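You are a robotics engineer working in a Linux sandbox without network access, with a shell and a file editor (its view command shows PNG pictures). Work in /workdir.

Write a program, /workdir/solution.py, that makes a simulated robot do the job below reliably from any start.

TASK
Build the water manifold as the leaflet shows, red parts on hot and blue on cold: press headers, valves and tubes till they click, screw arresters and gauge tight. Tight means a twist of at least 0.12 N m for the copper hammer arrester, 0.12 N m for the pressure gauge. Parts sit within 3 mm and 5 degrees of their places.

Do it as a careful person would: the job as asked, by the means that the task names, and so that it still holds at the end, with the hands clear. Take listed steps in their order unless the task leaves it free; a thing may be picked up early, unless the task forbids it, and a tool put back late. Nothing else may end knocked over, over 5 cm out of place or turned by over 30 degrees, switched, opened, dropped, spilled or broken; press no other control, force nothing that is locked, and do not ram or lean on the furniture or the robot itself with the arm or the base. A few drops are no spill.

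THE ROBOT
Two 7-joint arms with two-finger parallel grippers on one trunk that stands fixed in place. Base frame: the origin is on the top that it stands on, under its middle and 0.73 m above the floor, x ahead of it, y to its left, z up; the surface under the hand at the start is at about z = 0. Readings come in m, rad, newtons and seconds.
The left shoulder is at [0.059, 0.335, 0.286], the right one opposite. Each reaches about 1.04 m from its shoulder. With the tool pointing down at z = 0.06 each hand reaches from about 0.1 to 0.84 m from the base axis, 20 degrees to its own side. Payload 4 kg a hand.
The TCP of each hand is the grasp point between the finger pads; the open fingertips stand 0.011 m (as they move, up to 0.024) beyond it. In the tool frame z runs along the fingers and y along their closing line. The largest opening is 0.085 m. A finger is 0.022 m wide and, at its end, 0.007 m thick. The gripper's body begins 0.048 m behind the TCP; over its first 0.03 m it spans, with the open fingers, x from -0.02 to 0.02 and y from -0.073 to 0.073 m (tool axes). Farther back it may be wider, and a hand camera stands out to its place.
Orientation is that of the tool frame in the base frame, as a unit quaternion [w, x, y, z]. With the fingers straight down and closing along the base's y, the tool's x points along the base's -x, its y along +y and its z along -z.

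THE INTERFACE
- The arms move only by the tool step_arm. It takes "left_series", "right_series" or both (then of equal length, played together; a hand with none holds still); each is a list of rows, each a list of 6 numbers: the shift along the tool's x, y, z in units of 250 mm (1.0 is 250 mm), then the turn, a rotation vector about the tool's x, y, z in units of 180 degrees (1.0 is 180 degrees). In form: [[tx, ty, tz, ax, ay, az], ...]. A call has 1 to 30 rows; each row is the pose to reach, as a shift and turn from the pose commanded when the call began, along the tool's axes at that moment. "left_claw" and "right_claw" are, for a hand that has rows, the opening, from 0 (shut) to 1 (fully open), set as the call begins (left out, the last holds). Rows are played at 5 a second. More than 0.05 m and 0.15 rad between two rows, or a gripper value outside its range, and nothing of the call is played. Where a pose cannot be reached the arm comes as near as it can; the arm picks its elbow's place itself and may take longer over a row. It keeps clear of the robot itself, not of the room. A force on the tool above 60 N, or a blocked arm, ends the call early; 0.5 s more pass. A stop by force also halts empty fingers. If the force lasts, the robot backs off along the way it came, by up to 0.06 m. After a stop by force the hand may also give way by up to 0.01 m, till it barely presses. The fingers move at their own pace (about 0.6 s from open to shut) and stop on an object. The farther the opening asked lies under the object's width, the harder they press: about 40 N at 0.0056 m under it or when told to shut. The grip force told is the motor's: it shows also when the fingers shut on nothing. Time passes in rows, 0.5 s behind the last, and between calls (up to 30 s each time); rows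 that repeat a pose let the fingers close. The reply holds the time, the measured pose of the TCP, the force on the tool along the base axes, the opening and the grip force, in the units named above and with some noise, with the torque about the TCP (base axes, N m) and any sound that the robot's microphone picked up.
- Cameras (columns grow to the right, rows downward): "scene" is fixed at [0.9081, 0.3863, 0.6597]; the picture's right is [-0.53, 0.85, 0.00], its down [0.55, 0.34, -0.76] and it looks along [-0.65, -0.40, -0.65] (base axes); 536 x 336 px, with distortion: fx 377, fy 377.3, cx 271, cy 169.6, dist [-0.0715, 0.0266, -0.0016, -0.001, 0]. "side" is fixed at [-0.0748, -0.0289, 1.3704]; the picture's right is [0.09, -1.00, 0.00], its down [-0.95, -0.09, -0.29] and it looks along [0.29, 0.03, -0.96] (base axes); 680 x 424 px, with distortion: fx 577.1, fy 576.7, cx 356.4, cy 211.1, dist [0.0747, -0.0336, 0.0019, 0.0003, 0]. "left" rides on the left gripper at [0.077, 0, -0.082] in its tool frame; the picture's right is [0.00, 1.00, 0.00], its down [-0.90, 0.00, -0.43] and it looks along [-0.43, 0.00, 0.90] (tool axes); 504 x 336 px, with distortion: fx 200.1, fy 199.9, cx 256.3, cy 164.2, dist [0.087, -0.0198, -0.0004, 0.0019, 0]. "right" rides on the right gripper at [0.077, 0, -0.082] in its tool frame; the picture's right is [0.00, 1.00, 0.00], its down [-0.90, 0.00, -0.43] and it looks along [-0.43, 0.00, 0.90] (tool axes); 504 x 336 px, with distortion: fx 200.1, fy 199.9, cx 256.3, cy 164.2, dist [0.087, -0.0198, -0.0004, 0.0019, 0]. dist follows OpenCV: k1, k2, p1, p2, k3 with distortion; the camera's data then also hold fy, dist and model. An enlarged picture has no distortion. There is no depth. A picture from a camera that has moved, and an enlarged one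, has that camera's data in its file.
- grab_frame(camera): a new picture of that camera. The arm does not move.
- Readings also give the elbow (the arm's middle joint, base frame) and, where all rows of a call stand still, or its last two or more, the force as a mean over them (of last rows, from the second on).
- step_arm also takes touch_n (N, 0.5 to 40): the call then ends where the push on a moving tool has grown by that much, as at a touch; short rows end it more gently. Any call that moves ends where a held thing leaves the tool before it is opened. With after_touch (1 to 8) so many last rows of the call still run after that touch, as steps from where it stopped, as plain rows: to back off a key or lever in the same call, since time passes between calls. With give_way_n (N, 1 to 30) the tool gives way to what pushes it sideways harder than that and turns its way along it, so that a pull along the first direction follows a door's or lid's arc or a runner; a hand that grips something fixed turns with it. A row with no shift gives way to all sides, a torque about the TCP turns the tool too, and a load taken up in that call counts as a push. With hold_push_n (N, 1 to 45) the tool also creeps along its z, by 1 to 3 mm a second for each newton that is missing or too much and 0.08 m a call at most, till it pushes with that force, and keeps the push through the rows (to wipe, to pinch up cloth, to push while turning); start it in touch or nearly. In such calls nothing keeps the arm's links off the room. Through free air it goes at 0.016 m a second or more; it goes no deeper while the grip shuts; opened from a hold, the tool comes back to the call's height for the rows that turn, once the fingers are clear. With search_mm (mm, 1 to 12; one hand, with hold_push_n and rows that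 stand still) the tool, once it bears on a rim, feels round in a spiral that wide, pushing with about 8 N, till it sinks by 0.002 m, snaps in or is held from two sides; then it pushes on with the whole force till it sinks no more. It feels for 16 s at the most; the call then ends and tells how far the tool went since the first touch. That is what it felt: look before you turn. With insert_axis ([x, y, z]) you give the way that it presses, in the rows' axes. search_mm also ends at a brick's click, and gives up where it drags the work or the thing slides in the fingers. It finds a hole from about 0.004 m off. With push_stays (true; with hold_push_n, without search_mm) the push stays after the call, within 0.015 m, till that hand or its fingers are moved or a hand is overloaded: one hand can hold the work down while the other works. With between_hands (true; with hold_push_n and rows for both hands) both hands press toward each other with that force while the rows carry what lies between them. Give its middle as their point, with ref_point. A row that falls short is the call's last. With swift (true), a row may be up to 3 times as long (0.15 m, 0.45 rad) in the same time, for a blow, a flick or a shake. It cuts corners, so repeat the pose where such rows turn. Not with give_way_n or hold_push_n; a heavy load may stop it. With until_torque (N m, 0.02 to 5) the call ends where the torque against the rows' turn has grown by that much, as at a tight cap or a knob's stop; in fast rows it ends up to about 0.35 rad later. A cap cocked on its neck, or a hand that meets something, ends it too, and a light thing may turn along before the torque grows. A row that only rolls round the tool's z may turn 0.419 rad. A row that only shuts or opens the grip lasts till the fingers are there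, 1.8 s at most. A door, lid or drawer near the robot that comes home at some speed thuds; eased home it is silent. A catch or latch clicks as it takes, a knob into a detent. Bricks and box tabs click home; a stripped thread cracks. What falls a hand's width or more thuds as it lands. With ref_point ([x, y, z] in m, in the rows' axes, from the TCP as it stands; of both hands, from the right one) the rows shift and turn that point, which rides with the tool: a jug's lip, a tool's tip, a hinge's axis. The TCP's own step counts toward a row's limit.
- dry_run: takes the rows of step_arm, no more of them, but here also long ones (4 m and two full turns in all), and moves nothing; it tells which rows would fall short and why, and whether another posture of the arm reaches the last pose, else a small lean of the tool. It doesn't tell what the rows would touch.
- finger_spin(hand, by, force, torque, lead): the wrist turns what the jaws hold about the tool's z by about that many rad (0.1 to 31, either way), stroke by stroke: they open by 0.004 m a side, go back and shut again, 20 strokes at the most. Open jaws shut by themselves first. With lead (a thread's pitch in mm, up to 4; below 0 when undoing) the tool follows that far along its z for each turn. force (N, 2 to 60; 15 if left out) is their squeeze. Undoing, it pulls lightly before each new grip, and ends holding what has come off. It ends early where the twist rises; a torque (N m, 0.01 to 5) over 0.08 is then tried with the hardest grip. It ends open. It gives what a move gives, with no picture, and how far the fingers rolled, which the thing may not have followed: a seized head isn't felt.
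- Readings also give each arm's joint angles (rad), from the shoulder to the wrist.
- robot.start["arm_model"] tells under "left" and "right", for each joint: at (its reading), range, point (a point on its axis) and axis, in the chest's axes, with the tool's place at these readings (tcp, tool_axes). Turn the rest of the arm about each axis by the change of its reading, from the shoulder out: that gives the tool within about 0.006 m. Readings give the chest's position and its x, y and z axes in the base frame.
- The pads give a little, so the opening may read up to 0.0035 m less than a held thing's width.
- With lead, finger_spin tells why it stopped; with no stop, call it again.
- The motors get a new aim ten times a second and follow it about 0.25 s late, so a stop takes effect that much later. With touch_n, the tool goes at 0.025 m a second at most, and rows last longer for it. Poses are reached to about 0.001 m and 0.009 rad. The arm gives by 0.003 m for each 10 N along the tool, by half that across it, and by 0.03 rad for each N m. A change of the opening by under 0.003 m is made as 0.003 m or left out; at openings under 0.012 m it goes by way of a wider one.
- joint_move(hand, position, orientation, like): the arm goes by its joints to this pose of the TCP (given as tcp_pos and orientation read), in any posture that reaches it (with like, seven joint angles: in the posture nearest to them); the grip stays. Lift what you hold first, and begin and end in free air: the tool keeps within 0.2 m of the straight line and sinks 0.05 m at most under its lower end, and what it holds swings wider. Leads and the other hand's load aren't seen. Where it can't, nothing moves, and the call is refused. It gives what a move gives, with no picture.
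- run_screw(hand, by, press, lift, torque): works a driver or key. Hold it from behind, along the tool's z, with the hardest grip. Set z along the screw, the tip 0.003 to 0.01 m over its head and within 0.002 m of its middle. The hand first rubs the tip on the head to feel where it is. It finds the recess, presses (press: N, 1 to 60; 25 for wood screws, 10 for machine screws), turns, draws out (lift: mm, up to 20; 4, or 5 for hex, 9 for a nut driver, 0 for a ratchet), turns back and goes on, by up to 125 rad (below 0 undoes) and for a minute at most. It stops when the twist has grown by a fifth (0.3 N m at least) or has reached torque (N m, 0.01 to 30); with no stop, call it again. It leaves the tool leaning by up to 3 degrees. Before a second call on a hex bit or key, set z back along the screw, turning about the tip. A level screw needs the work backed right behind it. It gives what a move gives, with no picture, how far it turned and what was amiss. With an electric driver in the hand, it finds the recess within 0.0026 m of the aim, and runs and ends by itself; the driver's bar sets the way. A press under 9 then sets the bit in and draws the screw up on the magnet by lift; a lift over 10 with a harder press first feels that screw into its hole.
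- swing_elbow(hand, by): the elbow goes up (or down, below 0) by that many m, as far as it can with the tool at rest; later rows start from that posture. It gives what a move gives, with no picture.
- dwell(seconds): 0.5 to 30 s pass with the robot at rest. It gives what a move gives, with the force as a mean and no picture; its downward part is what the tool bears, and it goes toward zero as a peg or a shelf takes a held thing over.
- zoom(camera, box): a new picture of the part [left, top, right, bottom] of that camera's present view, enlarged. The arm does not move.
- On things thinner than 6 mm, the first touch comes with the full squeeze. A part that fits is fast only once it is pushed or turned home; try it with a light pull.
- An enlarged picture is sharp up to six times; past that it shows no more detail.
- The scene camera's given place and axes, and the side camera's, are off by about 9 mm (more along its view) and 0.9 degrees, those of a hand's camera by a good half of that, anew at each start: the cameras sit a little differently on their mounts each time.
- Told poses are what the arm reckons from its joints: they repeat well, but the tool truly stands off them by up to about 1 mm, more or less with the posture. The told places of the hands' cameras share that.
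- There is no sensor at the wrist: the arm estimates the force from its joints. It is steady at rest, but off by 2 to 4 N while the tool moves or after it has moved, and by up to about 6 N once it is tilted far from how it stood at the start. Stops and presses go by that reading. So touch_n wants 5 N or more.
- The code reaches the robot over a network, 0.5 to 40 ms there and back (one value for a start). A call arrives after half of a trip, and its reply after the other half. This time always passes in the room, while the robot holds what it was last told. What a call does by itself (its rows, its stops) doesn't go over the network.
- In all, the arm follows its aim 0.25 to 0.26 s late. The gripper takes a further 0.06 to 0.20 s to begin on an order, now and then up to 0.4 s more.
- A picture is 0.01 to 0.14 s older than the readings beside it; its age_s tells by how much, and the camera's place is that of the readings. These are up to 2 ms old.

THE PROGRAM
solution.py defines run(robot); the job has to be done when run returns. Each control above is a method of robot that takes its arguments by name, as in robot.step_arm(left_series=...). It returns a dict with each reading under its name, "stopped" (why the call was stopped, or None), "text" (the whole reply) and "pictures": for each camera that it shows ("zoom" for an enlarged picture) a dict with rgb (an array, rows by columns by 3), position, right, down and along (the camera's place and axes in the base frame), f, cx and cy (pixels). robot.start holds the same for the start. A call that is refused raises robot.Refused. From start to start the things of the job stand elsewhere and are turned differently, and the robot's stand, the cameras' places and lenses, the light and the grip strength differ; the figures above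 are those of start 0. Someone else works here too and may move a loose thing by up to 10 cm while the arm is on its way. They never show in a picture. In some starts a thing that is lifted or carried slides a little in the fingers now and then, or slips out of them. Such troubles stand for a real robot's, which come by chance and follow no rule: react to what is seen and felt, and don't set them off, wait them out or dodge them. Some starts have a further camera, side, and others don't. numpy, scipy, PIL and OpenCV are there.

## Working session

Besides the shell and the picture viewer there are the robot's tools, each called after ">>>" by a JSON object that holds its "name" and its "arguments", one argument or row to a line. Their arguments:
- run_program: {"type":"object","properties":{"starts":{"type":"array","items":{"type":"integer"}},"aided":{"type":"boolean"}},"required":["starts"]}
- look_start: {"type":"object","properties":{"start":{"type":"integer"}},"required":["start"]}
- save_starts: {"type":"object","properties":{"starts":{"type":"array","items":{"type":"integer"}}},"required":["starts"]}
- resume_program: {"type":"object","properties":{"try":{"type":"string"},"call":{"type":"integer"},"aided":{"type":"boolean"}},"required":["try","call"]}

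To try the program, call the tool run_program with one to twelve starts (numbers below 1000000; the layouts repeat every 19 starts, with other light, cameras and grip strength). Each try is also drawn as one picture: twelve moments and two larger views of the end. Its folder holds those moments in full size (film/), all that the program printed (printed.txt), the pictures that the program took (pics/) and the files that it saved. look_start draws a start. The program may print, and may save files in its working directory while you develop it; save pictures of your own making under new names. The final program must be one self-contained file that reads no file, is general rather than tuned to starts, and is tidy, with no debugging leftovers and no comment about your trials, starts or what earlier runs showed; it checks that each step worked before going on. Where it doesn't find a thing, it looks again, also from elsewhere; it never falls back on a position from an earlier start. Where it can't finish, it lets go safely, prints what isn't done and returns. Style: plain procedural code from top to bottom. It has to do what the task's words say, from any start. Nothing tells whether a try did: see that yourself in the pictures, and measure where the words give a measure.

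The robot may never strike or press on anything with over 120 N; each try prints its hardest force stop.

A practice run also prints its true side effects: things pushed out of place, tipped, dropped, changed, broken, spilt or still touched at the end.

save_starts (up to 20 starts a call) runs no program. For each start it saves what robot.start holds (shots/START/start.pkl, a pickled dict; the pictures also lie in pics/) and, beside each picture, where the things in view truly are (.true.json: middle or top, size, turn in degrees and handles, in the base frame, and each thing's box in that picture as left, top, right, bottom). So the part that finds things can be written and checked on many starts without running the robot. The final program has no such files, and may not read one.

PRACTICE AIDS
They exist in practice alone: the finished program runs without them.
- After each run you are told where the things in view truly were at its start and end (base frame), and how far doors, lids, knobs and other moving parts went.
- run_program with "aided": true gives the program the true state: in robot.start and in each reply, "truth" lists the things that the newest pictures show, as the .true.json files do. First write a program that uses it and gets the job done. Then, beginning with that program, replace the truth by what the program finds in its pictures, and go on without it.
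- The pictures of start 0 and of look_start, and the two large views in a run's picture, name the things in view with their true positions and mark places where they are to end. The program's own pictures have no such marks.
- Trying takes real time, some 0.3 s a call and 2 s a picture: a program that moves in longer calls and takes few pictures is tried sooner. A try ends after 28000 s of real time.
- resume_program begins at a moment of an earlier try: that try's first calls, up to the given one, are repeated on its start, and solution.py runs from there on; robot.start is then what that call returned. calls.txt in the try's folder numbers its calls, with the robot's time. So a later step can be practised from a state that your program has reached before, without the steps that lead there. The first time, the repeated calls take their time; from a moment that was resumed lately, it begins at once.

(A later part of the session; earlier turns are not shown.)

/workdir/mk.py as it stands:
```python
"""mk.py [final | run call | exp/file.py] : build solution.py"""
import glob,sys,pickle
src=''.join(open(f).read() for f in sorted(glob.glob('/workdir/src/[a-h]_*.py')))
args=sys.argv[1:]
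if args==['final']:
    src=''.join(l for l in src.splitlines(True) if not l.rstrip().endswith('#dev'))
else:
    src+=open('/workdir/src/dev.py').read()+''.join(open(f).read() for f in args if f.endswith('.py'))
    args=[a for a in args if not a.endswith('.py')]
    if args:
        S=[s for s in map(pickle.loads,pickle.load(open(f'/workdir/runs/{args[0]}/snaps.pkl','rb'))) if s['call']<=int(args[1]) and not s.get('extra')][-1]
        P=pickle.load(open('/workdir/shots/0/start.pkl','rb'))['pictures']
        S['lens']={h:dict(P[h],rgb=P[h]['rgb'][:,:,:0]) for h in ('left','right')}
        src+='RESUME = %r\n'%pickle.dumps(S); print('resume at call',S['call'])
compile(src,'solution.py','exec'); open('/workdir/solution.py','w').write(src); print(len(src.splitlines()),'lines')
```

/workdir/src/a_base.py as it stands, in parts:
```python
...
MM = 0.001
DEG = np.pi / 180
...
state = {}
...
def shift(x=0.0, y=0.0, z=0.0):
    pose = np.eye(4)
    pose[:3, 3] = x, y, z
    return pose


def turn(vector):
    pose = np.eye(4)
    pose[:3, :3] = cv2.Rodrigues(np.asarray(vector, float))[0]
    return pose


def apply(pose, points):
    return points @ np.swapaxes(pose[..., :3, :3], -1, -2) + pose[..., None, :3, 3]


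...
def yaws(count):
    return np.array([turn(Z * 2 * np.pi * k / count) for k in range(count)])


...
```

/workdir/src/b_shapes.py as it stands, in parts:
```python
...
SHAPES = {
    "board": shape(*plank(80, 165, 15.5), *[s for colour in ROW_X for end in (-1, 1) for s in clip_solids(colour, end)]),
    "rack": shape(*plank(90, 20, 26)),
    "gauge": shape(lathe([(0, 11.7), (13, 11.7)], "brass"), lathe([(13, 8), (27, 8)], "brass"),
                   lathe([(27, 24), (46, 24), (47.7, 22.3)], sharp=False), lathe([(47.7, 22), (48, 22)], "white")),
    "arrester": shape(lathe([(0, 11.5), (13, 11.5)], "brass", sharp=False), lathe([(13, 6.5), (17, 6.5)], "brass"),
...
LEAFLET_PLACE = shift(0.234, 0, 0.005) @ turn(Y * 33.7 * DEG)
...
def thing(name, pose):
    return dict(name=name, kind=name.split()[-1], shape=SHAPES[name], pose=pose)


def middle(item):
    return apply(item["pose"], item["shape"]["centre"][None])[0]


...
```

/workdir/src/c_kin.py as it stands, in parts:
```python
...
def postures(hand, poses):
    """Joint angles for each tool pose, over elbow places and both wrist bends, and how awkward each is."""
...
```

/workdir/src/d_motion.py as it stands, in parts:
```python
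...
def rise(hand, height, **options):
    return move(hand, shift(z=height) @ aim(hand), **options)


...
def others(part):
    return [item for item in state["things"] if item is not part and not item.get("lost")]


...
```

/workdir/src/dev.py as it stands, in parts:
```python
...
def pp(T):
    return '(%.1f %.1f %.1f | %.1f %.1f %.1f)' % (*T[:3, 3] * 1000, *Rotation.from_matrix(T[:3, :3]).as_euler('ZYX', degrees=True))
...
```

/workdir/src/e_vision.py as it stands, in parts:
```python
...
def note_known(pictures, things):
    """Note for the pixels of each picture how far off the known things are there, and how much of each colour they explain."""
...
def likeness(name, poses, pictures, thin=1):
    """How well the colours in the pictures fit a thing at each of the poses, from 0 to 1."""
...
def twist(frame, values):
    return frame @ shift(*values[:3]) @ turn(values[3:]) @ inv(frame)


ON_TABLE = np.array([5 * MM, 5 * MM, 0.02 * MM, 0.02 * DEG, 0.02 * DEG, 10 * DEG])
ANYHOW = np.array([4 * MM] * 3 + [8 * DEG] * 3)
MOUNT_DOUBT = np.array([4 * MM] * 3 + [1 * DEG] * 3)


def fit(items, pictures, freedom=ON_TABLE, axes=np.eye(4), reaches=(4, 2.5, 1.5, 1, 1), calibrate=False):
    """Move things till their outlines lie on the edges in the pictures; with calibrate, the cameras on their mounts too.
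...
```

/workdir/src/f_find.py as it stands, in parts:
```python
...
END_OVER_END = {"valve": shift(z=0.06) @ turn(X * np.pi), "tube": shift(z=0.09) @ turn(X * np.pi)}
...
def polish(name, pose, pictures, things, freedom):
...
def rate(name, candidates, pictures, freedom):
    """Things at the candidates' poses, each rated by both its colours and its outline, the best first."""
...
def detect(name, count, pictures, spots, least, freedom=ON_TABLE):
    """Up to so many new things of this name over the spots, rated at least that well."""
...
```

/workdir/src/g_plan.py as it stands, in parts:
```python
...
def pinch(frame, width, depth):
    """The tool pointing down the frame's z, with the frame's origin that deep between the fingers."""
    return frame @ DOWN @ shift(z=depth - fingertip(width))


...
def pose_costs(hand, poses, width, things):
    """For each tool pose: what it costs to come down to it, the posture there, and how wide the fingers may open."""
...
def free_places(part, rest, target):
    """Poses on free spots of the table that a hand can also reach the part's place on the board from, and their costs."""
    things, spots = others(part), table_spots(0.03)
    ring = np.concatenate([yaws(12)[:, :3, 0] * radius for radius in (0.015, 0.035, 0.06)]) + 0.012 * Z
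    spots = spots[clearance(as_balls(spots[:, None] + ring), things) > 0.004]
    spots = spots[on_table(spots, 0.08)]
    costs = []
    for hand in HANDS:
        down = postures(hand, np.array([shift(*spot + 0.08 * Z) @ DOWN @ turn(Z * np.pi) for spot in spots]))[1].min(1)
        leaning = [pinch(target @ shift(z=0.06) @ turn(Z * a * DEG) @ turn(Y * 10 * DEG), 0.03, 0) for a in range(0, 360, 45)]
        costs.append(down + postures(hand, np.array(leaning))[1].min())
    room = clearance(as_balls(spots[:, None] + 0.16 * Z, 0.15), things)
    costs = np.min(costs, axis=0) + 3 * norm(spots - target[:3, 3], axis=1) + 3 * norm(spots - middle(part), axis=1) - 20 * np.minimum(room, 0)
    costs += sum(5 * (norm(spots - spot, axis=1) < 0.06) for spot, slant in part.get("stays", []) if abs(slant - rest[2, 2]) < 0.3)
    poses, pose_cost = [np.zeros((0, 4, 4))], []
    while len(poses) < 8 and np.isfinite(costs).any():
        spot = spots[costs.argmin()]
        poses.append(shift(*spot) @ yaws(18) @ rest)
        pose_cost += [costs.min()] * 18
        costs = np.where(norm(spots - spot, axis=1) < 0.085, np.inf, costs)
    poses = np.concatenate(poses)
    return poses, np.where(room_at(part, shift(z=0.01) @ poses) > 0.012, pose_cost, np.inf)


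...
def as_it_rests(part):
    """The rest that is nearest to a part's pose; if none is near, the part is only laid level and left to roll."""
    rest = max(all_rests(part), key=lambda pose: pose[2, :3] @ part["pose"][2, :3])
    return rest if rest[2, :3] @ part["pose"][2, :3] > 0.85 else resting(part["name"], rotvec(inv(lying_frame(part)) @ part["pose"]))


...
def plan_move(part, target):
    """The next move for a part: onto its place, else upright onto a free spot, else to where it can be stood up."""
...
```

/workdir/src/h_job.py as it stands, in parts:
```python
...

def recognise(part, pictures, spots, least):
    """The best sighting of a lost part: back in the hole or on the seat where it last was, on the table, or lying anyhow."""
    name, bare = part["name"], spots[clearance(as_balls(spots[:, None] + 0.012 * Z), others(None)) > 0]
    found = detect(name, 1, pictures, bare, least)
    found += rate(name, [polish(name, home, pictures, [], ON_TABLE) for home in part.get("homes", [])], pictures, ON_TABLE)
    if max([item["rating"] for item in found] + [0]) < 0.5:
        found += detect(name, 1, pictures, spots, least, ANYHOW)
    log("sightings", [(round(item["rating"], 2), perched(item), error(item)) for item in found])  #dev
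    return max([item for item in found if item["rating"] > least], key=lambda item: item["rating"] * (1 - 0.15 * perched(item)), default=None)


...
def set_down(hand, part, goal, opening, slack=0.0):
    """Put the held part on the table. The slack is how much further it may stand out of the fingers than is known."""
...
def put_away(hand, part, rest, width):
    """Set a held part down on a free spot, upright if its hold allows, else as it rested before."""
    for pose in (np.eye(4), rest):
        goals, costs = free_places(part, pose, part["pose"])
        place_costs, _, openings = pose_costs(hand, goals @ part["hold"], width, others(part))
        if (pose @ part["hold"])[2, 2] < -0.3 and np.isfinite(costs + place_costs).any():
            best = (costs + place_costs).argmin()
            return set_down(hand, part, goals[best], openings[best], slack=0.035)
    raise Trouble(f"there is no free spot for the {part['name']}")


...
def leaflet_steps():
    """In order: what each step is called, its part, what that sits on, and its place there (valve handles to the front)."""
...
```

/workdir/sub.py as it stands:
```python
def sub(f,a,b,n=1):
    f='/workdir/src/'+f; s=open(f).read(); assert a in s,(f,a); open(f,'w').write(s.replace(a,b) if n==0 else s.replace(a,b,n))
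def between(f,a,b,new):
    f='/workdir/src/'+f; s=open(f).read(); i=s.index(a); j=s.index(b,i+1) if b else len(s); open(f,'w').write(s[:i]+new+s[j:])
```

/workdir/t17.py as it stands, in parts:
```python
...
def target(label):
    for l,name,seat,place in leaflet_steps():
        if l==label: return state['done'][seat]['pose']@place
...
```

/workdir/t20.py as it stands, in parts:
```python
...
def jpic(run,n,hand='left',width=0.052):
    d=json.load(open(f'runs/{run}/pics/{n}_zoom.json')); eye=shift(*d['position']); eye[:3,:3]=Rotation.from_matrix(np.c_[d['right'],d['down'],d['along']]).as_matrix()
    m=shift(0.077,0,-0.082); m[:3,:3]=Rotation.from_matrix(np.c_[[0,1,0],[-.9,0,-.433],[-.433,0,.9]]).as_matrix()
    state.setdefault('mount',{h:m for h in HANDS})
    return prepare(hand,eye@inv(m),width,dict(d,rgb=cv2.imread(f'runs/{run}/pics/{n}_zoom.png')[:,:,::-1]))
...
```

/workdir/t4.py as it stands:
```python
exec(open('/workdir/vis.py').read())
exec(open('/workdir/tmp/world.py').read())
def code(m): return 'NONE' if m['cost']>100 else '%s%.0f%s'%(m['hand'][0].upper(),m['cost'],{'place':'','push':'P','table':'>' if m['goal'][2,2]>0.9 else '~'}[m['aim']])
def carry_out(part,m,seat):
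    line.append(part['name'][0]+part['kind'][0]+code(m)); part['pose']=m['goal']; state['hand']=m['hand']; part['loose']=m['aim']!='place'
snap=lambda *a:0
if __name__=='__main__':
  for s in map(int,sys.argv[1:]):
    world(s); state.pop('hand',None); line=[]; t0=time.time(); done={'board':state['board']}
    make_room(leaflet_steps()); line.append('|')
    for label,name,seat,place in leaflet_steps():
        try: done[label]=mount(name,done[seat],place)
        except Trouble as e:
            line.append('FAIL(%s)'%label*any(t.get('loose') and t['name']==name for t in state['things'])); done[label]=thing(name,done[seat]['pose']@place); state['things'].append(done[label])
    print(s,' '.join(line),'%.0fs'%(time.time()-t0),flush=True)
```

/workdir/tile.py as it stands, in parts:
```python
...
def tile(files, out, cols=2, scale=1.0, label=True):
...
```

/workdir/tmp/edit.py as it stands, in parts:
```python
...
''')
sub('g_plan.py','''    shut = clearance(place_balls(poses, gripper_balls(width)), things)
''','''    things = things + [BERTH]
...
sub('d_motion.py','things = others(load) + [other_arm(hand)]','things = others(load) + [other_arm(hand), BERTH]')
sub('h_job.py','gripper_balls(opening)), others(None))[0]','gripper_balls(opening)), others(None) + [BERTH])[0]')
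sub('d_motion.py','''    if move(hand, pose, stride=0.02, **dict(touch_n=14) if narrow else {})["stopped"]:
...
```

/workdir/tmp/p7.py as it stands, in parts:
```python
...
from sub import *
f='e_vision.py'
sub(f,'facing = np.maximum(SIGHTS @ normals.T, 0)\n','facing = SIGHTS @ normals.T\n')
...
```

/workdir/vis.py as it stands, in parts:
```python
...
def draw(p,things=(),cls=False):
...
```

```bash
cd /workdir; grep -l "fastened .* valve False" runs/*/log.txt | head -20; grep -h -A7 "fastened .* valve False" runs/03*/log.txt runs/02*/log.txt | cut -c1-170 | head -70; cat > t23.py <<'EOF'
from t20 import *
run='036_start6028'
board=thing('board',shift(0.285,0.027)); state['board']=board; done={'board':board}; state['things']=[thing('stand',np.eye(4)),board]
for label,name,seat,place in leaflet_steps()[:11]:
    done[label]=thing(name,done[seat]['pose']@place); state['things'].append(done[label])
v=done['red valve 3']; state['things'].pop()
for ns in ((727,728,730,731,733,734),(746,747,749,750,752,753,755,756),(669,670,672,673,675,676)):
    state.pop('mount',None)
    P=[jpic(run,n) for n in ns]
    print(fit(state['things'][1:],P,freedom=ON_TABLE/100,reaches=(12,8,6,4,3,2,1),calibrate=True))
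    note_known(P,others(None)); ims=[]
    home=shift(z=0.0012)@v['pose']
    for h in (home,home@END_OVER_END['valve']):
      for fr in (ON_TABLE,ANYHOW/1):
        c=polish('red valve',h,P,[],fr); R=rate('red valve',[c],P,fr)
        print(round(c[0],2),[(round(r['rating'],2),r['dev'],middle(r).round(4),pp(r['pose'])) for r in R])
EOF
python t23.py
```

```text
runs/017_start9/log.txt
runs/022_start12/log.txt
runs/022_start13/log.txt
runs/025_start5012/log.txt
runs/026_start5050/log.txt
runs/027_start5031/log.txt
runs/028_start5012/log.txt
runs/029_start5033/log.txt
runs/029_start5091/log.txt
 389 1130.2 fastened red valve False E[-0.7 0.3 -0.0 y90 t180 z[52, 112]]
 389 1130.2 move red valve table right 9.794 (235.3 199.3 96.9 | 89.9 -0.0 180.0) -> (104.6 147.2 60.0 | -160.0 0.0 -180.0)
 395 1147.8 measure red valve 0.819 0.591 (-0.2 0.0 0.0 | -1.7 0.0 0.0) E[-0.5 0.1 -0.0 y90 t180 z[52, 112]]
 398 1153.2 grip red valve 38.000 E[-0.5 0.1 -0.0 y91 t179 z[52, 112]]
 399 1155.1 TROUBLE the red valve slipped out of the fingers
 410 1167.2 sightings []
 426 1216.1 found red valve 0.293 (241.7 199.5 111.7 | -179.8 0.1 -179.7) [   0.61    0.89 1415.  ]
 426 1216.1 sightings [(np.float64(0.29), True, 'E[-0.5 0.3 -0.4 y90 t180 z[52, 112]]')]
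--
 301 1017.6 fastened blue valve False E[-0.1 0.4 -0.0 y90 t180 z[52, 112]]
 301 1017.6 move blue valve table left 3.236 (321.9 249.5 97.5 | 90.0 55.0 180.0) -> (429.7 327.0 12.6 | 10.0 17.0 90.0)
 307 1029.7 measure blue valve 0.856 0.647 (-0.6 0.0 0.0 | -1.3 -0.0 0.0) E[0.5 0.3 -0.0 y90 t180 z[52, 112]]
 310 1034.7 grip blue valve 38.300 E[0.5 0.3 -0.0 y90 t180 z[52, 112]]
 315 1050.7 set down blue valve -0.363
 317 1052.9 move blue valve table left 1.663 (443.1 285.2 26.8 | 100.0 -40.0 180.0) -> (434.9 297.4 0.0 | -40.0 0.0 0.0)
 323 1073.7 measure blue valve 0.870 0.889 (0.8 0.2 -0.2 | 0.0 0.1 -0.0) E[0.6 0.8 -0.2 y10 t90 z[-7, 28]]
 326 1078.3 grip blue valve 38.000 E[0.6 -0.2 -0.2 y11 t90 z[-7, 28]]
--
 418 1240.8 fastened blue valve False E[-0.4 0.2 0.0 y89 t180 z[52, 112]]
 418 1240.8 move blue valve table left 3.158 (321.7 304.3 97.5 | 90.0 55.0 -180.0) -> (429.7 357.0 12.6 | 10.0 17.0 90.0)
 424 1252.4 measure blue valve 0.868 0.549 (-0.7 -0.7 0.0 | -0.5 -0.0 0.0) E[0.3 -0.5 -0.0 y89 t180 z[52, 112]]
 427 1257.7 grip blue valve 38.300 E[0.3 -0.5 -0.0 y89 t179 z[52, 112]]
 431 1272.9 set down blue valve -0.747
 433 1275.1 move blue valve table left 1.627 (443.2 315.2 26.9 | -80.0 40.0 180.0) -> (434.9 327.4 0.0 | -40.0 0.0 0.0)
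 438 1284.8 measure blue valve 0.909 0.913 (-0.3 -0.1 0.2 | -0.0 0.2 -0.1) E[-0.3 0.2 -0.2 y10 t90 z[-7, 28]]
 441 1289.5 grip blue valve 38.000 E[0.7 0.2 -0.2 y10 t90 z[-7, 28]]
--
 416 1220.8 fastened red valve False E[-0.4 -0.7 0.0 y89 t180 z[52, 112]]
 416 1220.8 move red valve table left 4.141 (235.6 421.3 97.5 | 89.9 55.0 -180.0) -> (449.5 252.8 12.6 | -30.0 17.0 90.0)
 420 1230.4 measure red valve 0.921 0.622 (-0.5 -0.3 -0.0 | 0.1 -0.0 -0.0) E[0.1 -1.0 0.0 y89 t180 z[52, 112]]
 423 1235.7 grip red valve 38.500 E[0.1 -1.0 0.0 y89 t179 z[52, 113]]
 429 1258.7 set down red valve -1.069
 431 1261.1 move red valve table left 2.226 (89.6 588.3 26.9 | 160.0 -40.0 180.0) -> (104.9 587.2 0.0 | -40.0 0.0 0.0)
 436 1273.2 measure red valve 0.922 0.942 (-0.3 -0.1 0.5 | -0.0 -0.5 0.2) E[0.2 0.1 -0.2 y69 t90 z[-7, 28]]
 439 1277.2 grip red valve 38.100 E[1.2 1.1 -0.2 y70 t90 z[-7, 28]]
--
 395 1198.6 fastened blue valve False E[0.5 -0.4 0.0 y89 t180 z[52, 112]]
 395 1198.6 move blue valve table left 3.018 (322.5 558.7 97.5 | 89.9 55.0 180.0) -> (421.5 642.0 12.7 | 30.0 17.0 90.0)
 400 1208.0 measure blue valve 0.878 0.687 (-0.4 0.9 0.0 | -1.2 -0.0 -0.0) E[0.8 0.4 0.0 y89 t180 z[52, 112]]
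 403 1212.8 grip blue valve 38.400 E[0.8 0.4 0.0 y90 t180 z[52, 112]]
 408 1230.0 set down blue valve -0.705
 410 1232.2 move blue valve table left 1.458 (448.4 607.4 26.9 | -60.0 40.0 180.0) -> (436.5 616.1 0.0 | -20.0 0.0 0.0)
 416 1242.6 measure blue valve 0.869 0.890 (-0.3 -0.1 1.4 | -0.0 0.5 -0.1) E[1.3 -1.2 -0.1 y30 t90 z[-7, 28]]
 419 1247.1 grip blue valve 38.000 E[2.3 -0.2 -0.1 y30 t90 z[-7, 28]]
--
 336 1065.0 fastened blue valve False E[-0.2 0.1 -0.0 y91 t180 z[52, 112]]
 336 1065.0 move blue valve table left 3.243 (321.8 504.2 97.4 | 90.0 55.0 -180.0) -> (420.2 552.7 12.6 | 30.0 17.0 90.0)
 340 1077.4 measure blue valve 0.891 0.575 (-0.6 -0.9 -0.0 | -1.1 -0.0 -0.0) E[0.3 -0.9 -0.0 y91 t180 z[52, 112]]
 343 1082.3 grip blue valve 38.200 E[0.3 -0.9 -0.0 y91 t180 z[52, 112]]
 347 1098.6 set down blue valve -0.432
 349 1100.9 move blue valve table left 1.664 (447.1 518.0 26.8 | -60.0 40.0 180.0) -> (435.2 526.7 -0.0 | -40.0 0.0 0.0)
 355 1112.1 measure blue valve 0.898 0.869 (-0.5 -0.2 -0.5 | 0.0 0.1 -0.0) E[-0.3 -0.1 -0.2 y30 t90 z[-7, 28]]
 358 1116.4 grip blue valve 38.200 E[0.7 -0.1 -0.2 y30 t90 z[-7, 28]]
--
 450 1311.8 fastened blue valve False E[-0.0 -0.7 -0.0 y91 t180 z[52, 112]]
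 450 1311.8 move blue valve table left 3.077 (322.0 558.4 97.4 | 90.0 55.0 -180.0) -> (420.3 642.7 12.6 | 30.0 17.0 90.0)
 455 1321.3 measure blue valve 0.916 0.701 (-0.3 0.1 -0.0 | -0.5 -0.0 -0.0) E[0.3 -0.7 -0.0 y91 t180 z[52, 112]]
 458 1326.8 grip blue valve 38.500 E[0.3 -0.7 -0.0 y91 t180 z[52, 112]]
 463 1344.5 set down blue valve -0.668
 465 1347.6 move blue valve table left 1.460 (447.2 608.0 26.8 | 120.0 -40.0 180.0) -> (435.3 616.7 -0.0 | -20.0 0.0 0.0)
 471 1367.6 measure blue valve 0.844 0.879 (1.1 0.3 -0.3 | -0.0 -0.4 0.1) E[0.2 0.4 -0.2 y30 t90 z[-7, 28]]
 474 1372.4 grip blue valve 38.200 E[1.2 0.4 -0.2 y30 t90 z[-7, 28]]
--
 353 1109.8 fastened blue valve False E[0.1 -0.5 -0.0 y90 t180 z[52, 112]]
 353 1109.8 move blue valve table left 3.081 (322.1 558.6 97.4 | 90.0 55.0 -180.0) -> (420.0 642.5 12.6 | 30.0 17.0 90.0)
 358 1118.9 measure blue valve 0.921 0.645 (-0.4 -0.0 -0.0 | -0.5 -0.0 -0.0) E[0.5 -0.6 -0.0 y90 t180 z[52, 112]]
 361 1124.3 grip blue valve 38.500 E[-0.5 -0.6 -0.0 y90 t179 z[52, 113]]
 366 1141.2 set down blue valve -0.334
 368 1143.6 move blue valve table left 1.984 (446.9 607.8 26.8 | 120.0 -40.0 180.0) -> (434.9 556.5 -0.0 | -20.0 0.0 0.0)
 374 1163.6 measure blue valve 0.883 0.916 (0.0 0.0 -0.3 | 0.0 0.2 -0.1) E[0.1 -0.2 -0.2 y30 t90 z[-7, 28]]
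[np.float64(0.9434389140271493), np.float64(0.7634730538922155), np.float64(0.6945975744211687), np.float64(0.3764705882352941), np.float64(0.9361702127659575), np.float64(0.9213483146067416), np.float64(0.9223300970873787), np.float64(0.847457627118644), np.float64(0.9531914893617022), np.float64(0.9291338582677166), np.float64(0.9022662889518414)]
0.71 [(np.float64(0.21), array([  0.49,   0.42, 736.  ]), array([0.236, 0.109, 0.083]), '(242.3 108.9 53.2 | 178.4 -0.0 -0.0)')]
0.73 [(np.float64(0.27), array([  0.66,   0.41, 848.  ]), array([0.236, 0.108, 0.086]), '(241.8 109.7 55.9 | 175.7 -0.4 -3.3)')]
0.57 [(np.float64(0.22), array([  0.53,   0.42, 730.  ]), array([0.236, 0.109, 0.083]), '(242.2 108.4 113.2 | 176.9 -0.0 180.0)')]
0.66 [(np.float64(0.25), array([  0.55,   0.45, 829.  ]), array([0.235, 0.108, 0.083]), '(240.7 105.0 113.2 | 172.8 0.8 175.3)')]
[np.float64(0.9523809523809523), np.float64(0.8120805369127517), np.float64(0.6878109452736318), np.float64(0.4444444444444444), np.float64(0.8536585365853658), np.float64(0.5454545454545454), np.float64(0.7297297297297297), np.float64(0.8319148936170213), np.float64(0.90715667311412), np.float64(0.9078651685393259), np.float64(0.9143302180685359)]
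0.71 [(np.float64(0.18), array([  0.66,   0.27, 652.  ]), array([0.234, 0.104, 0.083]), '(239.8 103.5 53.2 | 172.9 0.0 0.0)')]
0.73 [(np.float64(0.27), array([  0.62,   0.43, 600.  ]), array([0.235, 0.107, 0.081]), '(238.9 107.6 50.8 | 170.4 -4.1 -2.2)')]
0.74 [(np.float64(0.22), array([  0.7 ,   0.31, 642.  ]), array([0.234, 0.106, 0.083]), '(239.9 105.6 113.2 | 178.8 -0.0 180.0)')]
0.74 [(np.float64(0.37), array([  0.68,   0.54, 726.  ]), array([0.235, 0.106, 0.088]), '(239.8 100.0 117.2 | 172.1 0.5 170.2)')]
[np.float64(0.9037267080745341), np.float64(0.8364116094986808), np.float64(0.8048048048048048), np.float64(0.0), np.float64(0.8545454545454545), np.float64(0.9178082191780822), np.float64(0.9213836477987422), np.float64(0.8738738738738738), np.float64(0.9420289855072463), np.float64(0.9047619047619048), np.float64(0.8601694915254238)]
0.17 []
0.18 []
0.13 []
0.14 []
```

```bash
cd /workdir; cat > tmp/ed.py <<'EOF'
from sub import *
sub('g_plan.py','''        leaning = [pinch(target @ shift(z=0.06) @ turn(Z * a * DEG) @ turn(Y * 10 * DEG), 0.03, 0) for a in range(0, 360, 45)]
        costs.append(down + postures(hand, np.array(leaning))[1].min())''','''        leaning = [pinch(shift(*target[:3, 3] + 0.06 * Z) @ turn(Z * a * DEG) @ turn(Y * 10 * DEG), 0.03, 0) for a in range(0, 360, 45)]
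        costs.append(down + min(postures(hand, np.array(leaning))[1].min(), 40))''')
sub('h_job.py','''def recognise(part, pictures, spots, least):''','''def cocked(name, home, pictures):
    """Sightings of a part that sits high and crooked in a hole or on a seat."""
    foot = shift(*home[:2, 3], apply(home, SHAPES[name]["corners"])[:, 2].min() + 0.005)
    poses = np.array([twist(foot, [0, 0, up, *axis * tilt * DEG]) @ home
                      for up in (0.004, 0.01) for axis in yaws(8)[:, :3, 0] for tilt in (7, 14, 21)])
    best = poses[np.argsort(-likeness(name, poses, pictures))[:8]]
    return [dict(item, perched=True) for item in rate(name, [polish(name, pose, pictures, [], ANYHOW) for pose in best], pictures, ANYHOW / 2)]


def recognise(part, pictures, spots, least):''')
sub('h_job.py','''        found += detect(name, 1, pictures, spots, least, ANYHOW)
''','''        found += detect(name, 1, pictures, spots, least, ANYHOW)
        found += [item for home in part.get("homes", []) for item in cocked(name, home, pictures)]
''')
EOF
PYTHONPATH=. python tmp/ed.py; cat > t23.py <<'EOF'
from t20 import *
import time
run='036_start6028'
board=thing('board',shift(0.285,0.027)); state['board']=board; done={'board':board}; state['things']=[thing('stand',np.eye(4)),board]
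for label,name,seat,place in leaflet_steps()[:11]:
    done[label]=thing(name,done[seat]['pose']@place); state['things'].append(done[label])
v=done['red valve 3']; state['things'].pop(); ims=[]
for ns in ((727,728,730,731,733,734),(746,747,749,750,752,753,755,756),(669,670,672,673,675,676)):
    state.pop('mount',None)
    P=[jpic(run,n) for n in ns]
    fit(state['things'][1:],P,freedom=ON_TABLE/100,reaches=(12,8,6,4,3,2,1),calibrate=True)
    note_known(P,others(None))
    home=shift(z=0.0012)@v['pose']
    for h in (home,home@END_OVER_END['valve']):
        t=time.time(); R=cocked('red valve',h,P); print(ns[0],round(time.time()-t,1))
        for r in R[:4]: print('  ',round(r['rating'],2),r['dev'],middle(r).round(4),pp(r['pose']))
    if R: ims+=[draw(p,R[:1],True) for p in P[:3]]
tile(ims,'tmp/o.png',3,1)
EOF
python t23.py
```

```text
727 2.8
   0.45 [  0.64   0.7  711.  ] [0.234 0.104 0.091] (241.5 109.0 61.5 | 163.8 -1.7 -13.2)
   0.4 [  0.62   0.65 666.  ] [0.233 0.103 0.09 ] (244.1 109.2 62.4 | 163.7 5.2 -16.8)
   0.4 [  0.63   0.64 676.  ] [0.234 0.104 0.092] (241.7 109.3 62.9 | 165.6 -0.3 -12.5)
   0.33 [  0.65   0.51 823.  ] [0.235 0.107 0.085] (241.3 110.2 55.3 | 168.4 -2.3 -9.0)
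727 2.7
   0.57 [  0.65   0.87 736.  ] [0.234 0.103 0.092] (238.2 92.1 120.8 | 162.5 -2.1 162.3)
   0.39 [  0.62   0.63 687.  ] [0.234 0.105 0.092] (239.0 96.9 121.7 | 165.6 -0.5 167.9)
   0.39 [  0.63   0.61 687.  ] [0.234 0.105 0.093] (239.1 97.5 122.0 | 166.1 -0.3 168.6)
   0.36 [  0.64   0.56 708.  ] [0.234 0.105 0.091] (239.8 98.9 120.8 | 166.6 -0.7 170.6)
746 3.0
   0.58 [  0.77   0.75 748.  ] [0.235 0.105 0.093] (241.5 110.0 63.8 | 166.5 -2.7 -12.9)
   0.57 [  0.77   0.75 746.  ] [0.235 0.105 0.093] (241.4 110.0 63.3 | 166.7 -2.5 -13.0)
   0.57 [  0.77   0.75 748.  ] [0.235 0.105 0.093] (241.5 110.1 63.3 | 166.7 -2.5 -13.0)
   0.57 [  0.77   0.74 740.  ] [0.235 0.105 0.093] (241.5 110.0 63.4 | 166.7 -2.5 -12.8)
746 2.9
   0.52 [  0.7    0.74 740.  ] [0.235 0.105 0.093] (240.9 96.4 121.9 | 167.0 -2.4 167.0)
   0.51 [  0.7    0.72 749.  ] [0.235 0.105 0.093] (240.7 96.4 121.8 | 167.0 -2.2 167.0)
   0.51 [  0.68   0.75 765.  ] [0.234 0.105 0.09 ] (239.9 96.3 118.9 | 167.5 -1.6 166.4)
   0.51 [  0.68   0.74 772.  ] [0.235 0.105 0.091] (239.9 96.7 120.6 | 167.7 -1.0 167.1)
669 0.3
669 0.2
```

View /workdir/tmp/o.png

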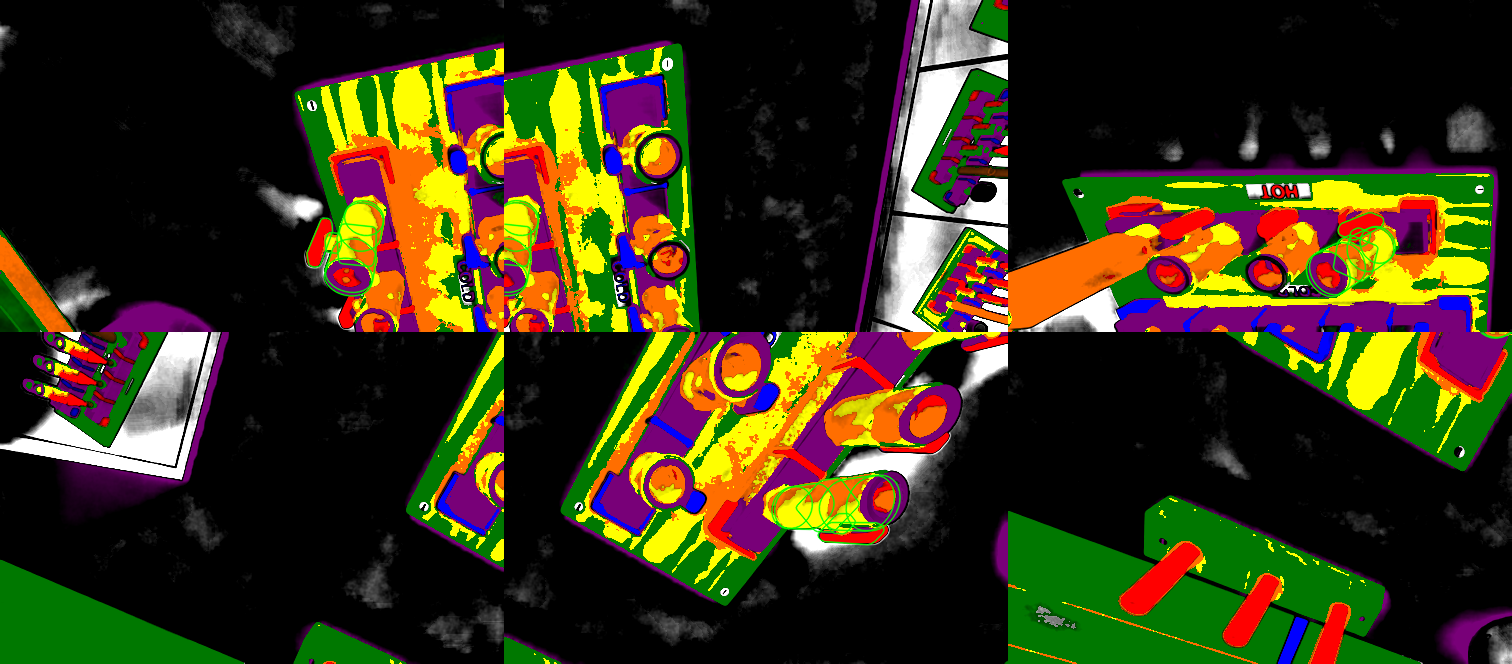

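```bash
cd /workdir; cat > tmp/ed.py <<'EOF'
from sub import *
sub('e_vision.py','''ANYHOW = np.array([4 * MM] * 3 + [8 * DEG] * 3)
''','''ANYHOW = np.array([4 * MM] * 3 + [8 * DEG] * 3)
ON_SEAT = ANYHOW / 2
''')
sub('h_job.py','''for pose in best], pictures, ANYHOW / 2)]''','''for pose in best], pictures, ON_SEAT)]''')
sub('h_job.py','''            best = (costs + place_costs).argmin()
            return set_down(''','''            best = (costs + place_costs).argmin()
            if part["lost"]:
                rise(hand, 0.03, touch_n=10)
            return set_down(''')
EOF
PYTHONPATH=. python tmp/ed.py; cat > t24.py <<'EOF'
exec(open('/workdir/vis.py').read())
import time
def P(x,y,z,a,b,c):
    T=shift(x*MM,y*MM,z*MM); T[:3,:3]=Rotation.from_euler('ZYX',[a,b,c],degrees=True).as_matrix(); return T
for by in (0.027,0.427):
    board=thing('board',shift(0.285,by)); state['board']=board; done={'board':board}; state['things']=[thing('stand',np.eye(4)),board,thing('neighbours',board['pose']),thing('leaflet',board['pose']@LEAFLET_PLACE)]
    for label,name,seat,place in leaflet_steps()[:11]:
        done[label]=thing(name,done[seat]['pose']@place); state['things'].append(done[label])
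    v=done['red valve 3']; target=v['pose']; v['loose']=True
    for pose in (P(238.2,92.1,120.8,162.5,-2.1,162.3),P(241.5,110,63.8,166.5,-2.7,-12.9),P(241.5,110,60,175,-2,-7),P(241,104,118,175,-2,173)):
        v.update(pose=shift(y=by-0.027)@pose,perched=True,detours=[])
        t=time.time(); m=plan_move(v,target)
        print(by,pp(v['pose']),m.get('by'),m.get('hand'),round(m['cost'],1),m.get('width'),'grasp' in m and (pp(m['grasp']),pp(m['goal'])),round(time.time()-t,1))
    v.update(pose=target@END_OVER_END['valve'],perched=False,detours=[])
    m=plan_move(v,target); rest=as_it_rests(v); v['hold']=m['hold']; v['pose']=shift(z=0.035)@v['pose']
    goals,costs=free_places(v,rest,v['pose']); pc=pose_costs(m['hand'],goals@v['hold'],0.038,others(v))[0]
    print('put away upside down',(rest@v['hold'])[2,2].round(2),np.isfinite(costs+pc).sum(),pp(goals[(costs+pc).argmin()]))
EOF
python t24.py
```

```text
0.027 (238.2 92.1 120.8 | 162.5 -2.1 162.3) plan_fetching right 13.9 0.037899999999999996 ('(233.6 101.0 107.3 | 79.1 -7.8 180.0)', '(285.0 277.0 60.0 | -140.0 0.0 -180.0)') 16.6
0.027 (241.5 110.0 63.8 | 166.5 -2.7 -12.9) plan_standing left 1.8 0.037899999999999996 ('(235.2 103.8 108.2 | -91.9 3.2 -180.0)', '(405.0 277.0 0.0 | -100.0 0.0 0.0)') 8.4
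0.027 (241.5 110.0 60.0 | 175.0 -2.0 -7.0) plan_mounting left 0.2 0.037899999999999996 ('(236.4 105.0 104.8 | 84.8 -7.0 -178.0)', '(242.0 109.5 52.0 | 180.0 0.0 0.0)') 0.2
0.027 (241.0 104.0 118.0 | 175.0 -2.0 173.0) plan_laying right 9.9 0.037899999999999996 ('(236.1 122.8 111.0 | 86.3 33.0 -177.6)', '(262.0 257.7 12.6 | 130.0 17.0 90.0)') 3.2
put away upside down -0.77 63 (285.0 307.0 60.0 | -80.0 0.0 180.0)
0.427 (238.2 492.1 120.8 | 162.5 -2.1 162.3) plan_fetching left 13.5 0.037899999999999996 ('(234.1 503.6 107.4 | 79.1 2.2 180.0)', '(135.0 587.0 60.0 | 60.0 0.0 180.0)') 8.9
0.427 (241.5 510.0 63.8 | 166.5 -2.7 -12.9) plan_standing left 1.4 0.037899999999999996 ('(235.3 506.4 108.1 | 88.1 6.8 180.0)', '(135.0 587.0 0.0 | 140.0 0.0 0.0)') 2.9
0.427 (241.5 510.0 60.0 | 175.0 -2.0 -7.0) plan_mounting left 0.8 0.037899999999999996 ('(236.4 505.0 104.8 | -95.2 7.0 178.0)', '(242.0 509.5 52.0 | 180.0 0.0 0.0)') 0.1
0.427 (241.0 504.0 118.0 | 175.0 -2.0 173.0) plan_laying left 3.2 0.037899999999999996 ('(236.4 528.2 106.5 | 87.2 48.0 -177.0)', '(106.8 597.3 12.6 | 70.0 17.0 90.0)') 1.6
put away upside down -0.57 72 (135.0 587.0 60.0 | 100.0 0.0 180.0)
```

```bash
cd /workdir; python mk.py final; cp solution.py old/final_d.py; diff old/final_c.py solution.py; timeout 500 python t4.py 15 2>&1 | tail -32 | cut -c1-150
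```

```text
1854 lines
753a754
> ON_SEAT = ANYHOW / 2
1239,1240c1240,1241
<         leaning = [pinch(target @ shift(z=0.06) @ turn(Z * a * DEG) @ turn(Y * 10 * DEG), 0.03, 0) for a in range(0, 360, 45)]
<         costs.append(down + postures(hand, np.array(leaning))[1].min())
---
>         leaning = [pinch(shift(*target[:3, 3] + 0.06 * Z) @ turn(Z * a * DEG) @ turn(Y * 10 * DEG), 0.03, 0) for a in range(0, 360, 45)]
>         costs.append(down + min(postures(hand, np.array(leaning))[1].min(), 40))
1430a1432,1440
> def cocked(name, home, pictures):
>     """Sightings of a part that sits high and crooked in a hole or on a seat."""
>     foot = shift(*home[:2, 3], apply(home, SHAPES[name]["corners"])[:, 2].min() + 0.005)
>     poses = np.array([twist(foot, [0, 0, up, *axis * tilt * DEG]) @ home
>                       for up in (0.004, 0.01) for axis in yaws(8)[:, :3, 0] for tilt in (7, 14, 21)])
>     best = poses[np.argsort(-likeness(name, poses, pictures))[:8]]
>     return [dict(item, perched=True) for item in rate(name, [polish(name, pose, pictures, [], ANYHOW) for pose in best], pictures, ON_SEAT)]
> 
> 
1437a1448
>         found += [item for home in part.get("homes", []) for item in cocked(name, home, pictures)]
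1567a1579,1580
>             if part["lost"]:
>                 rise(hand, 0.03, touch_n=10)
15 bvL8> | bhL0 rhL5> rhL3 ggR2 aaR5> aaL1 aaL2> aaL1 bvL1 bvL8~ bvL2> bvL1 bvL3> bvL0 rvL7~ rvL4> rvR4 rvL3> rvL2 rvL3> rvL1 btL0 btL0 btL0 rtL1 rtL1
```

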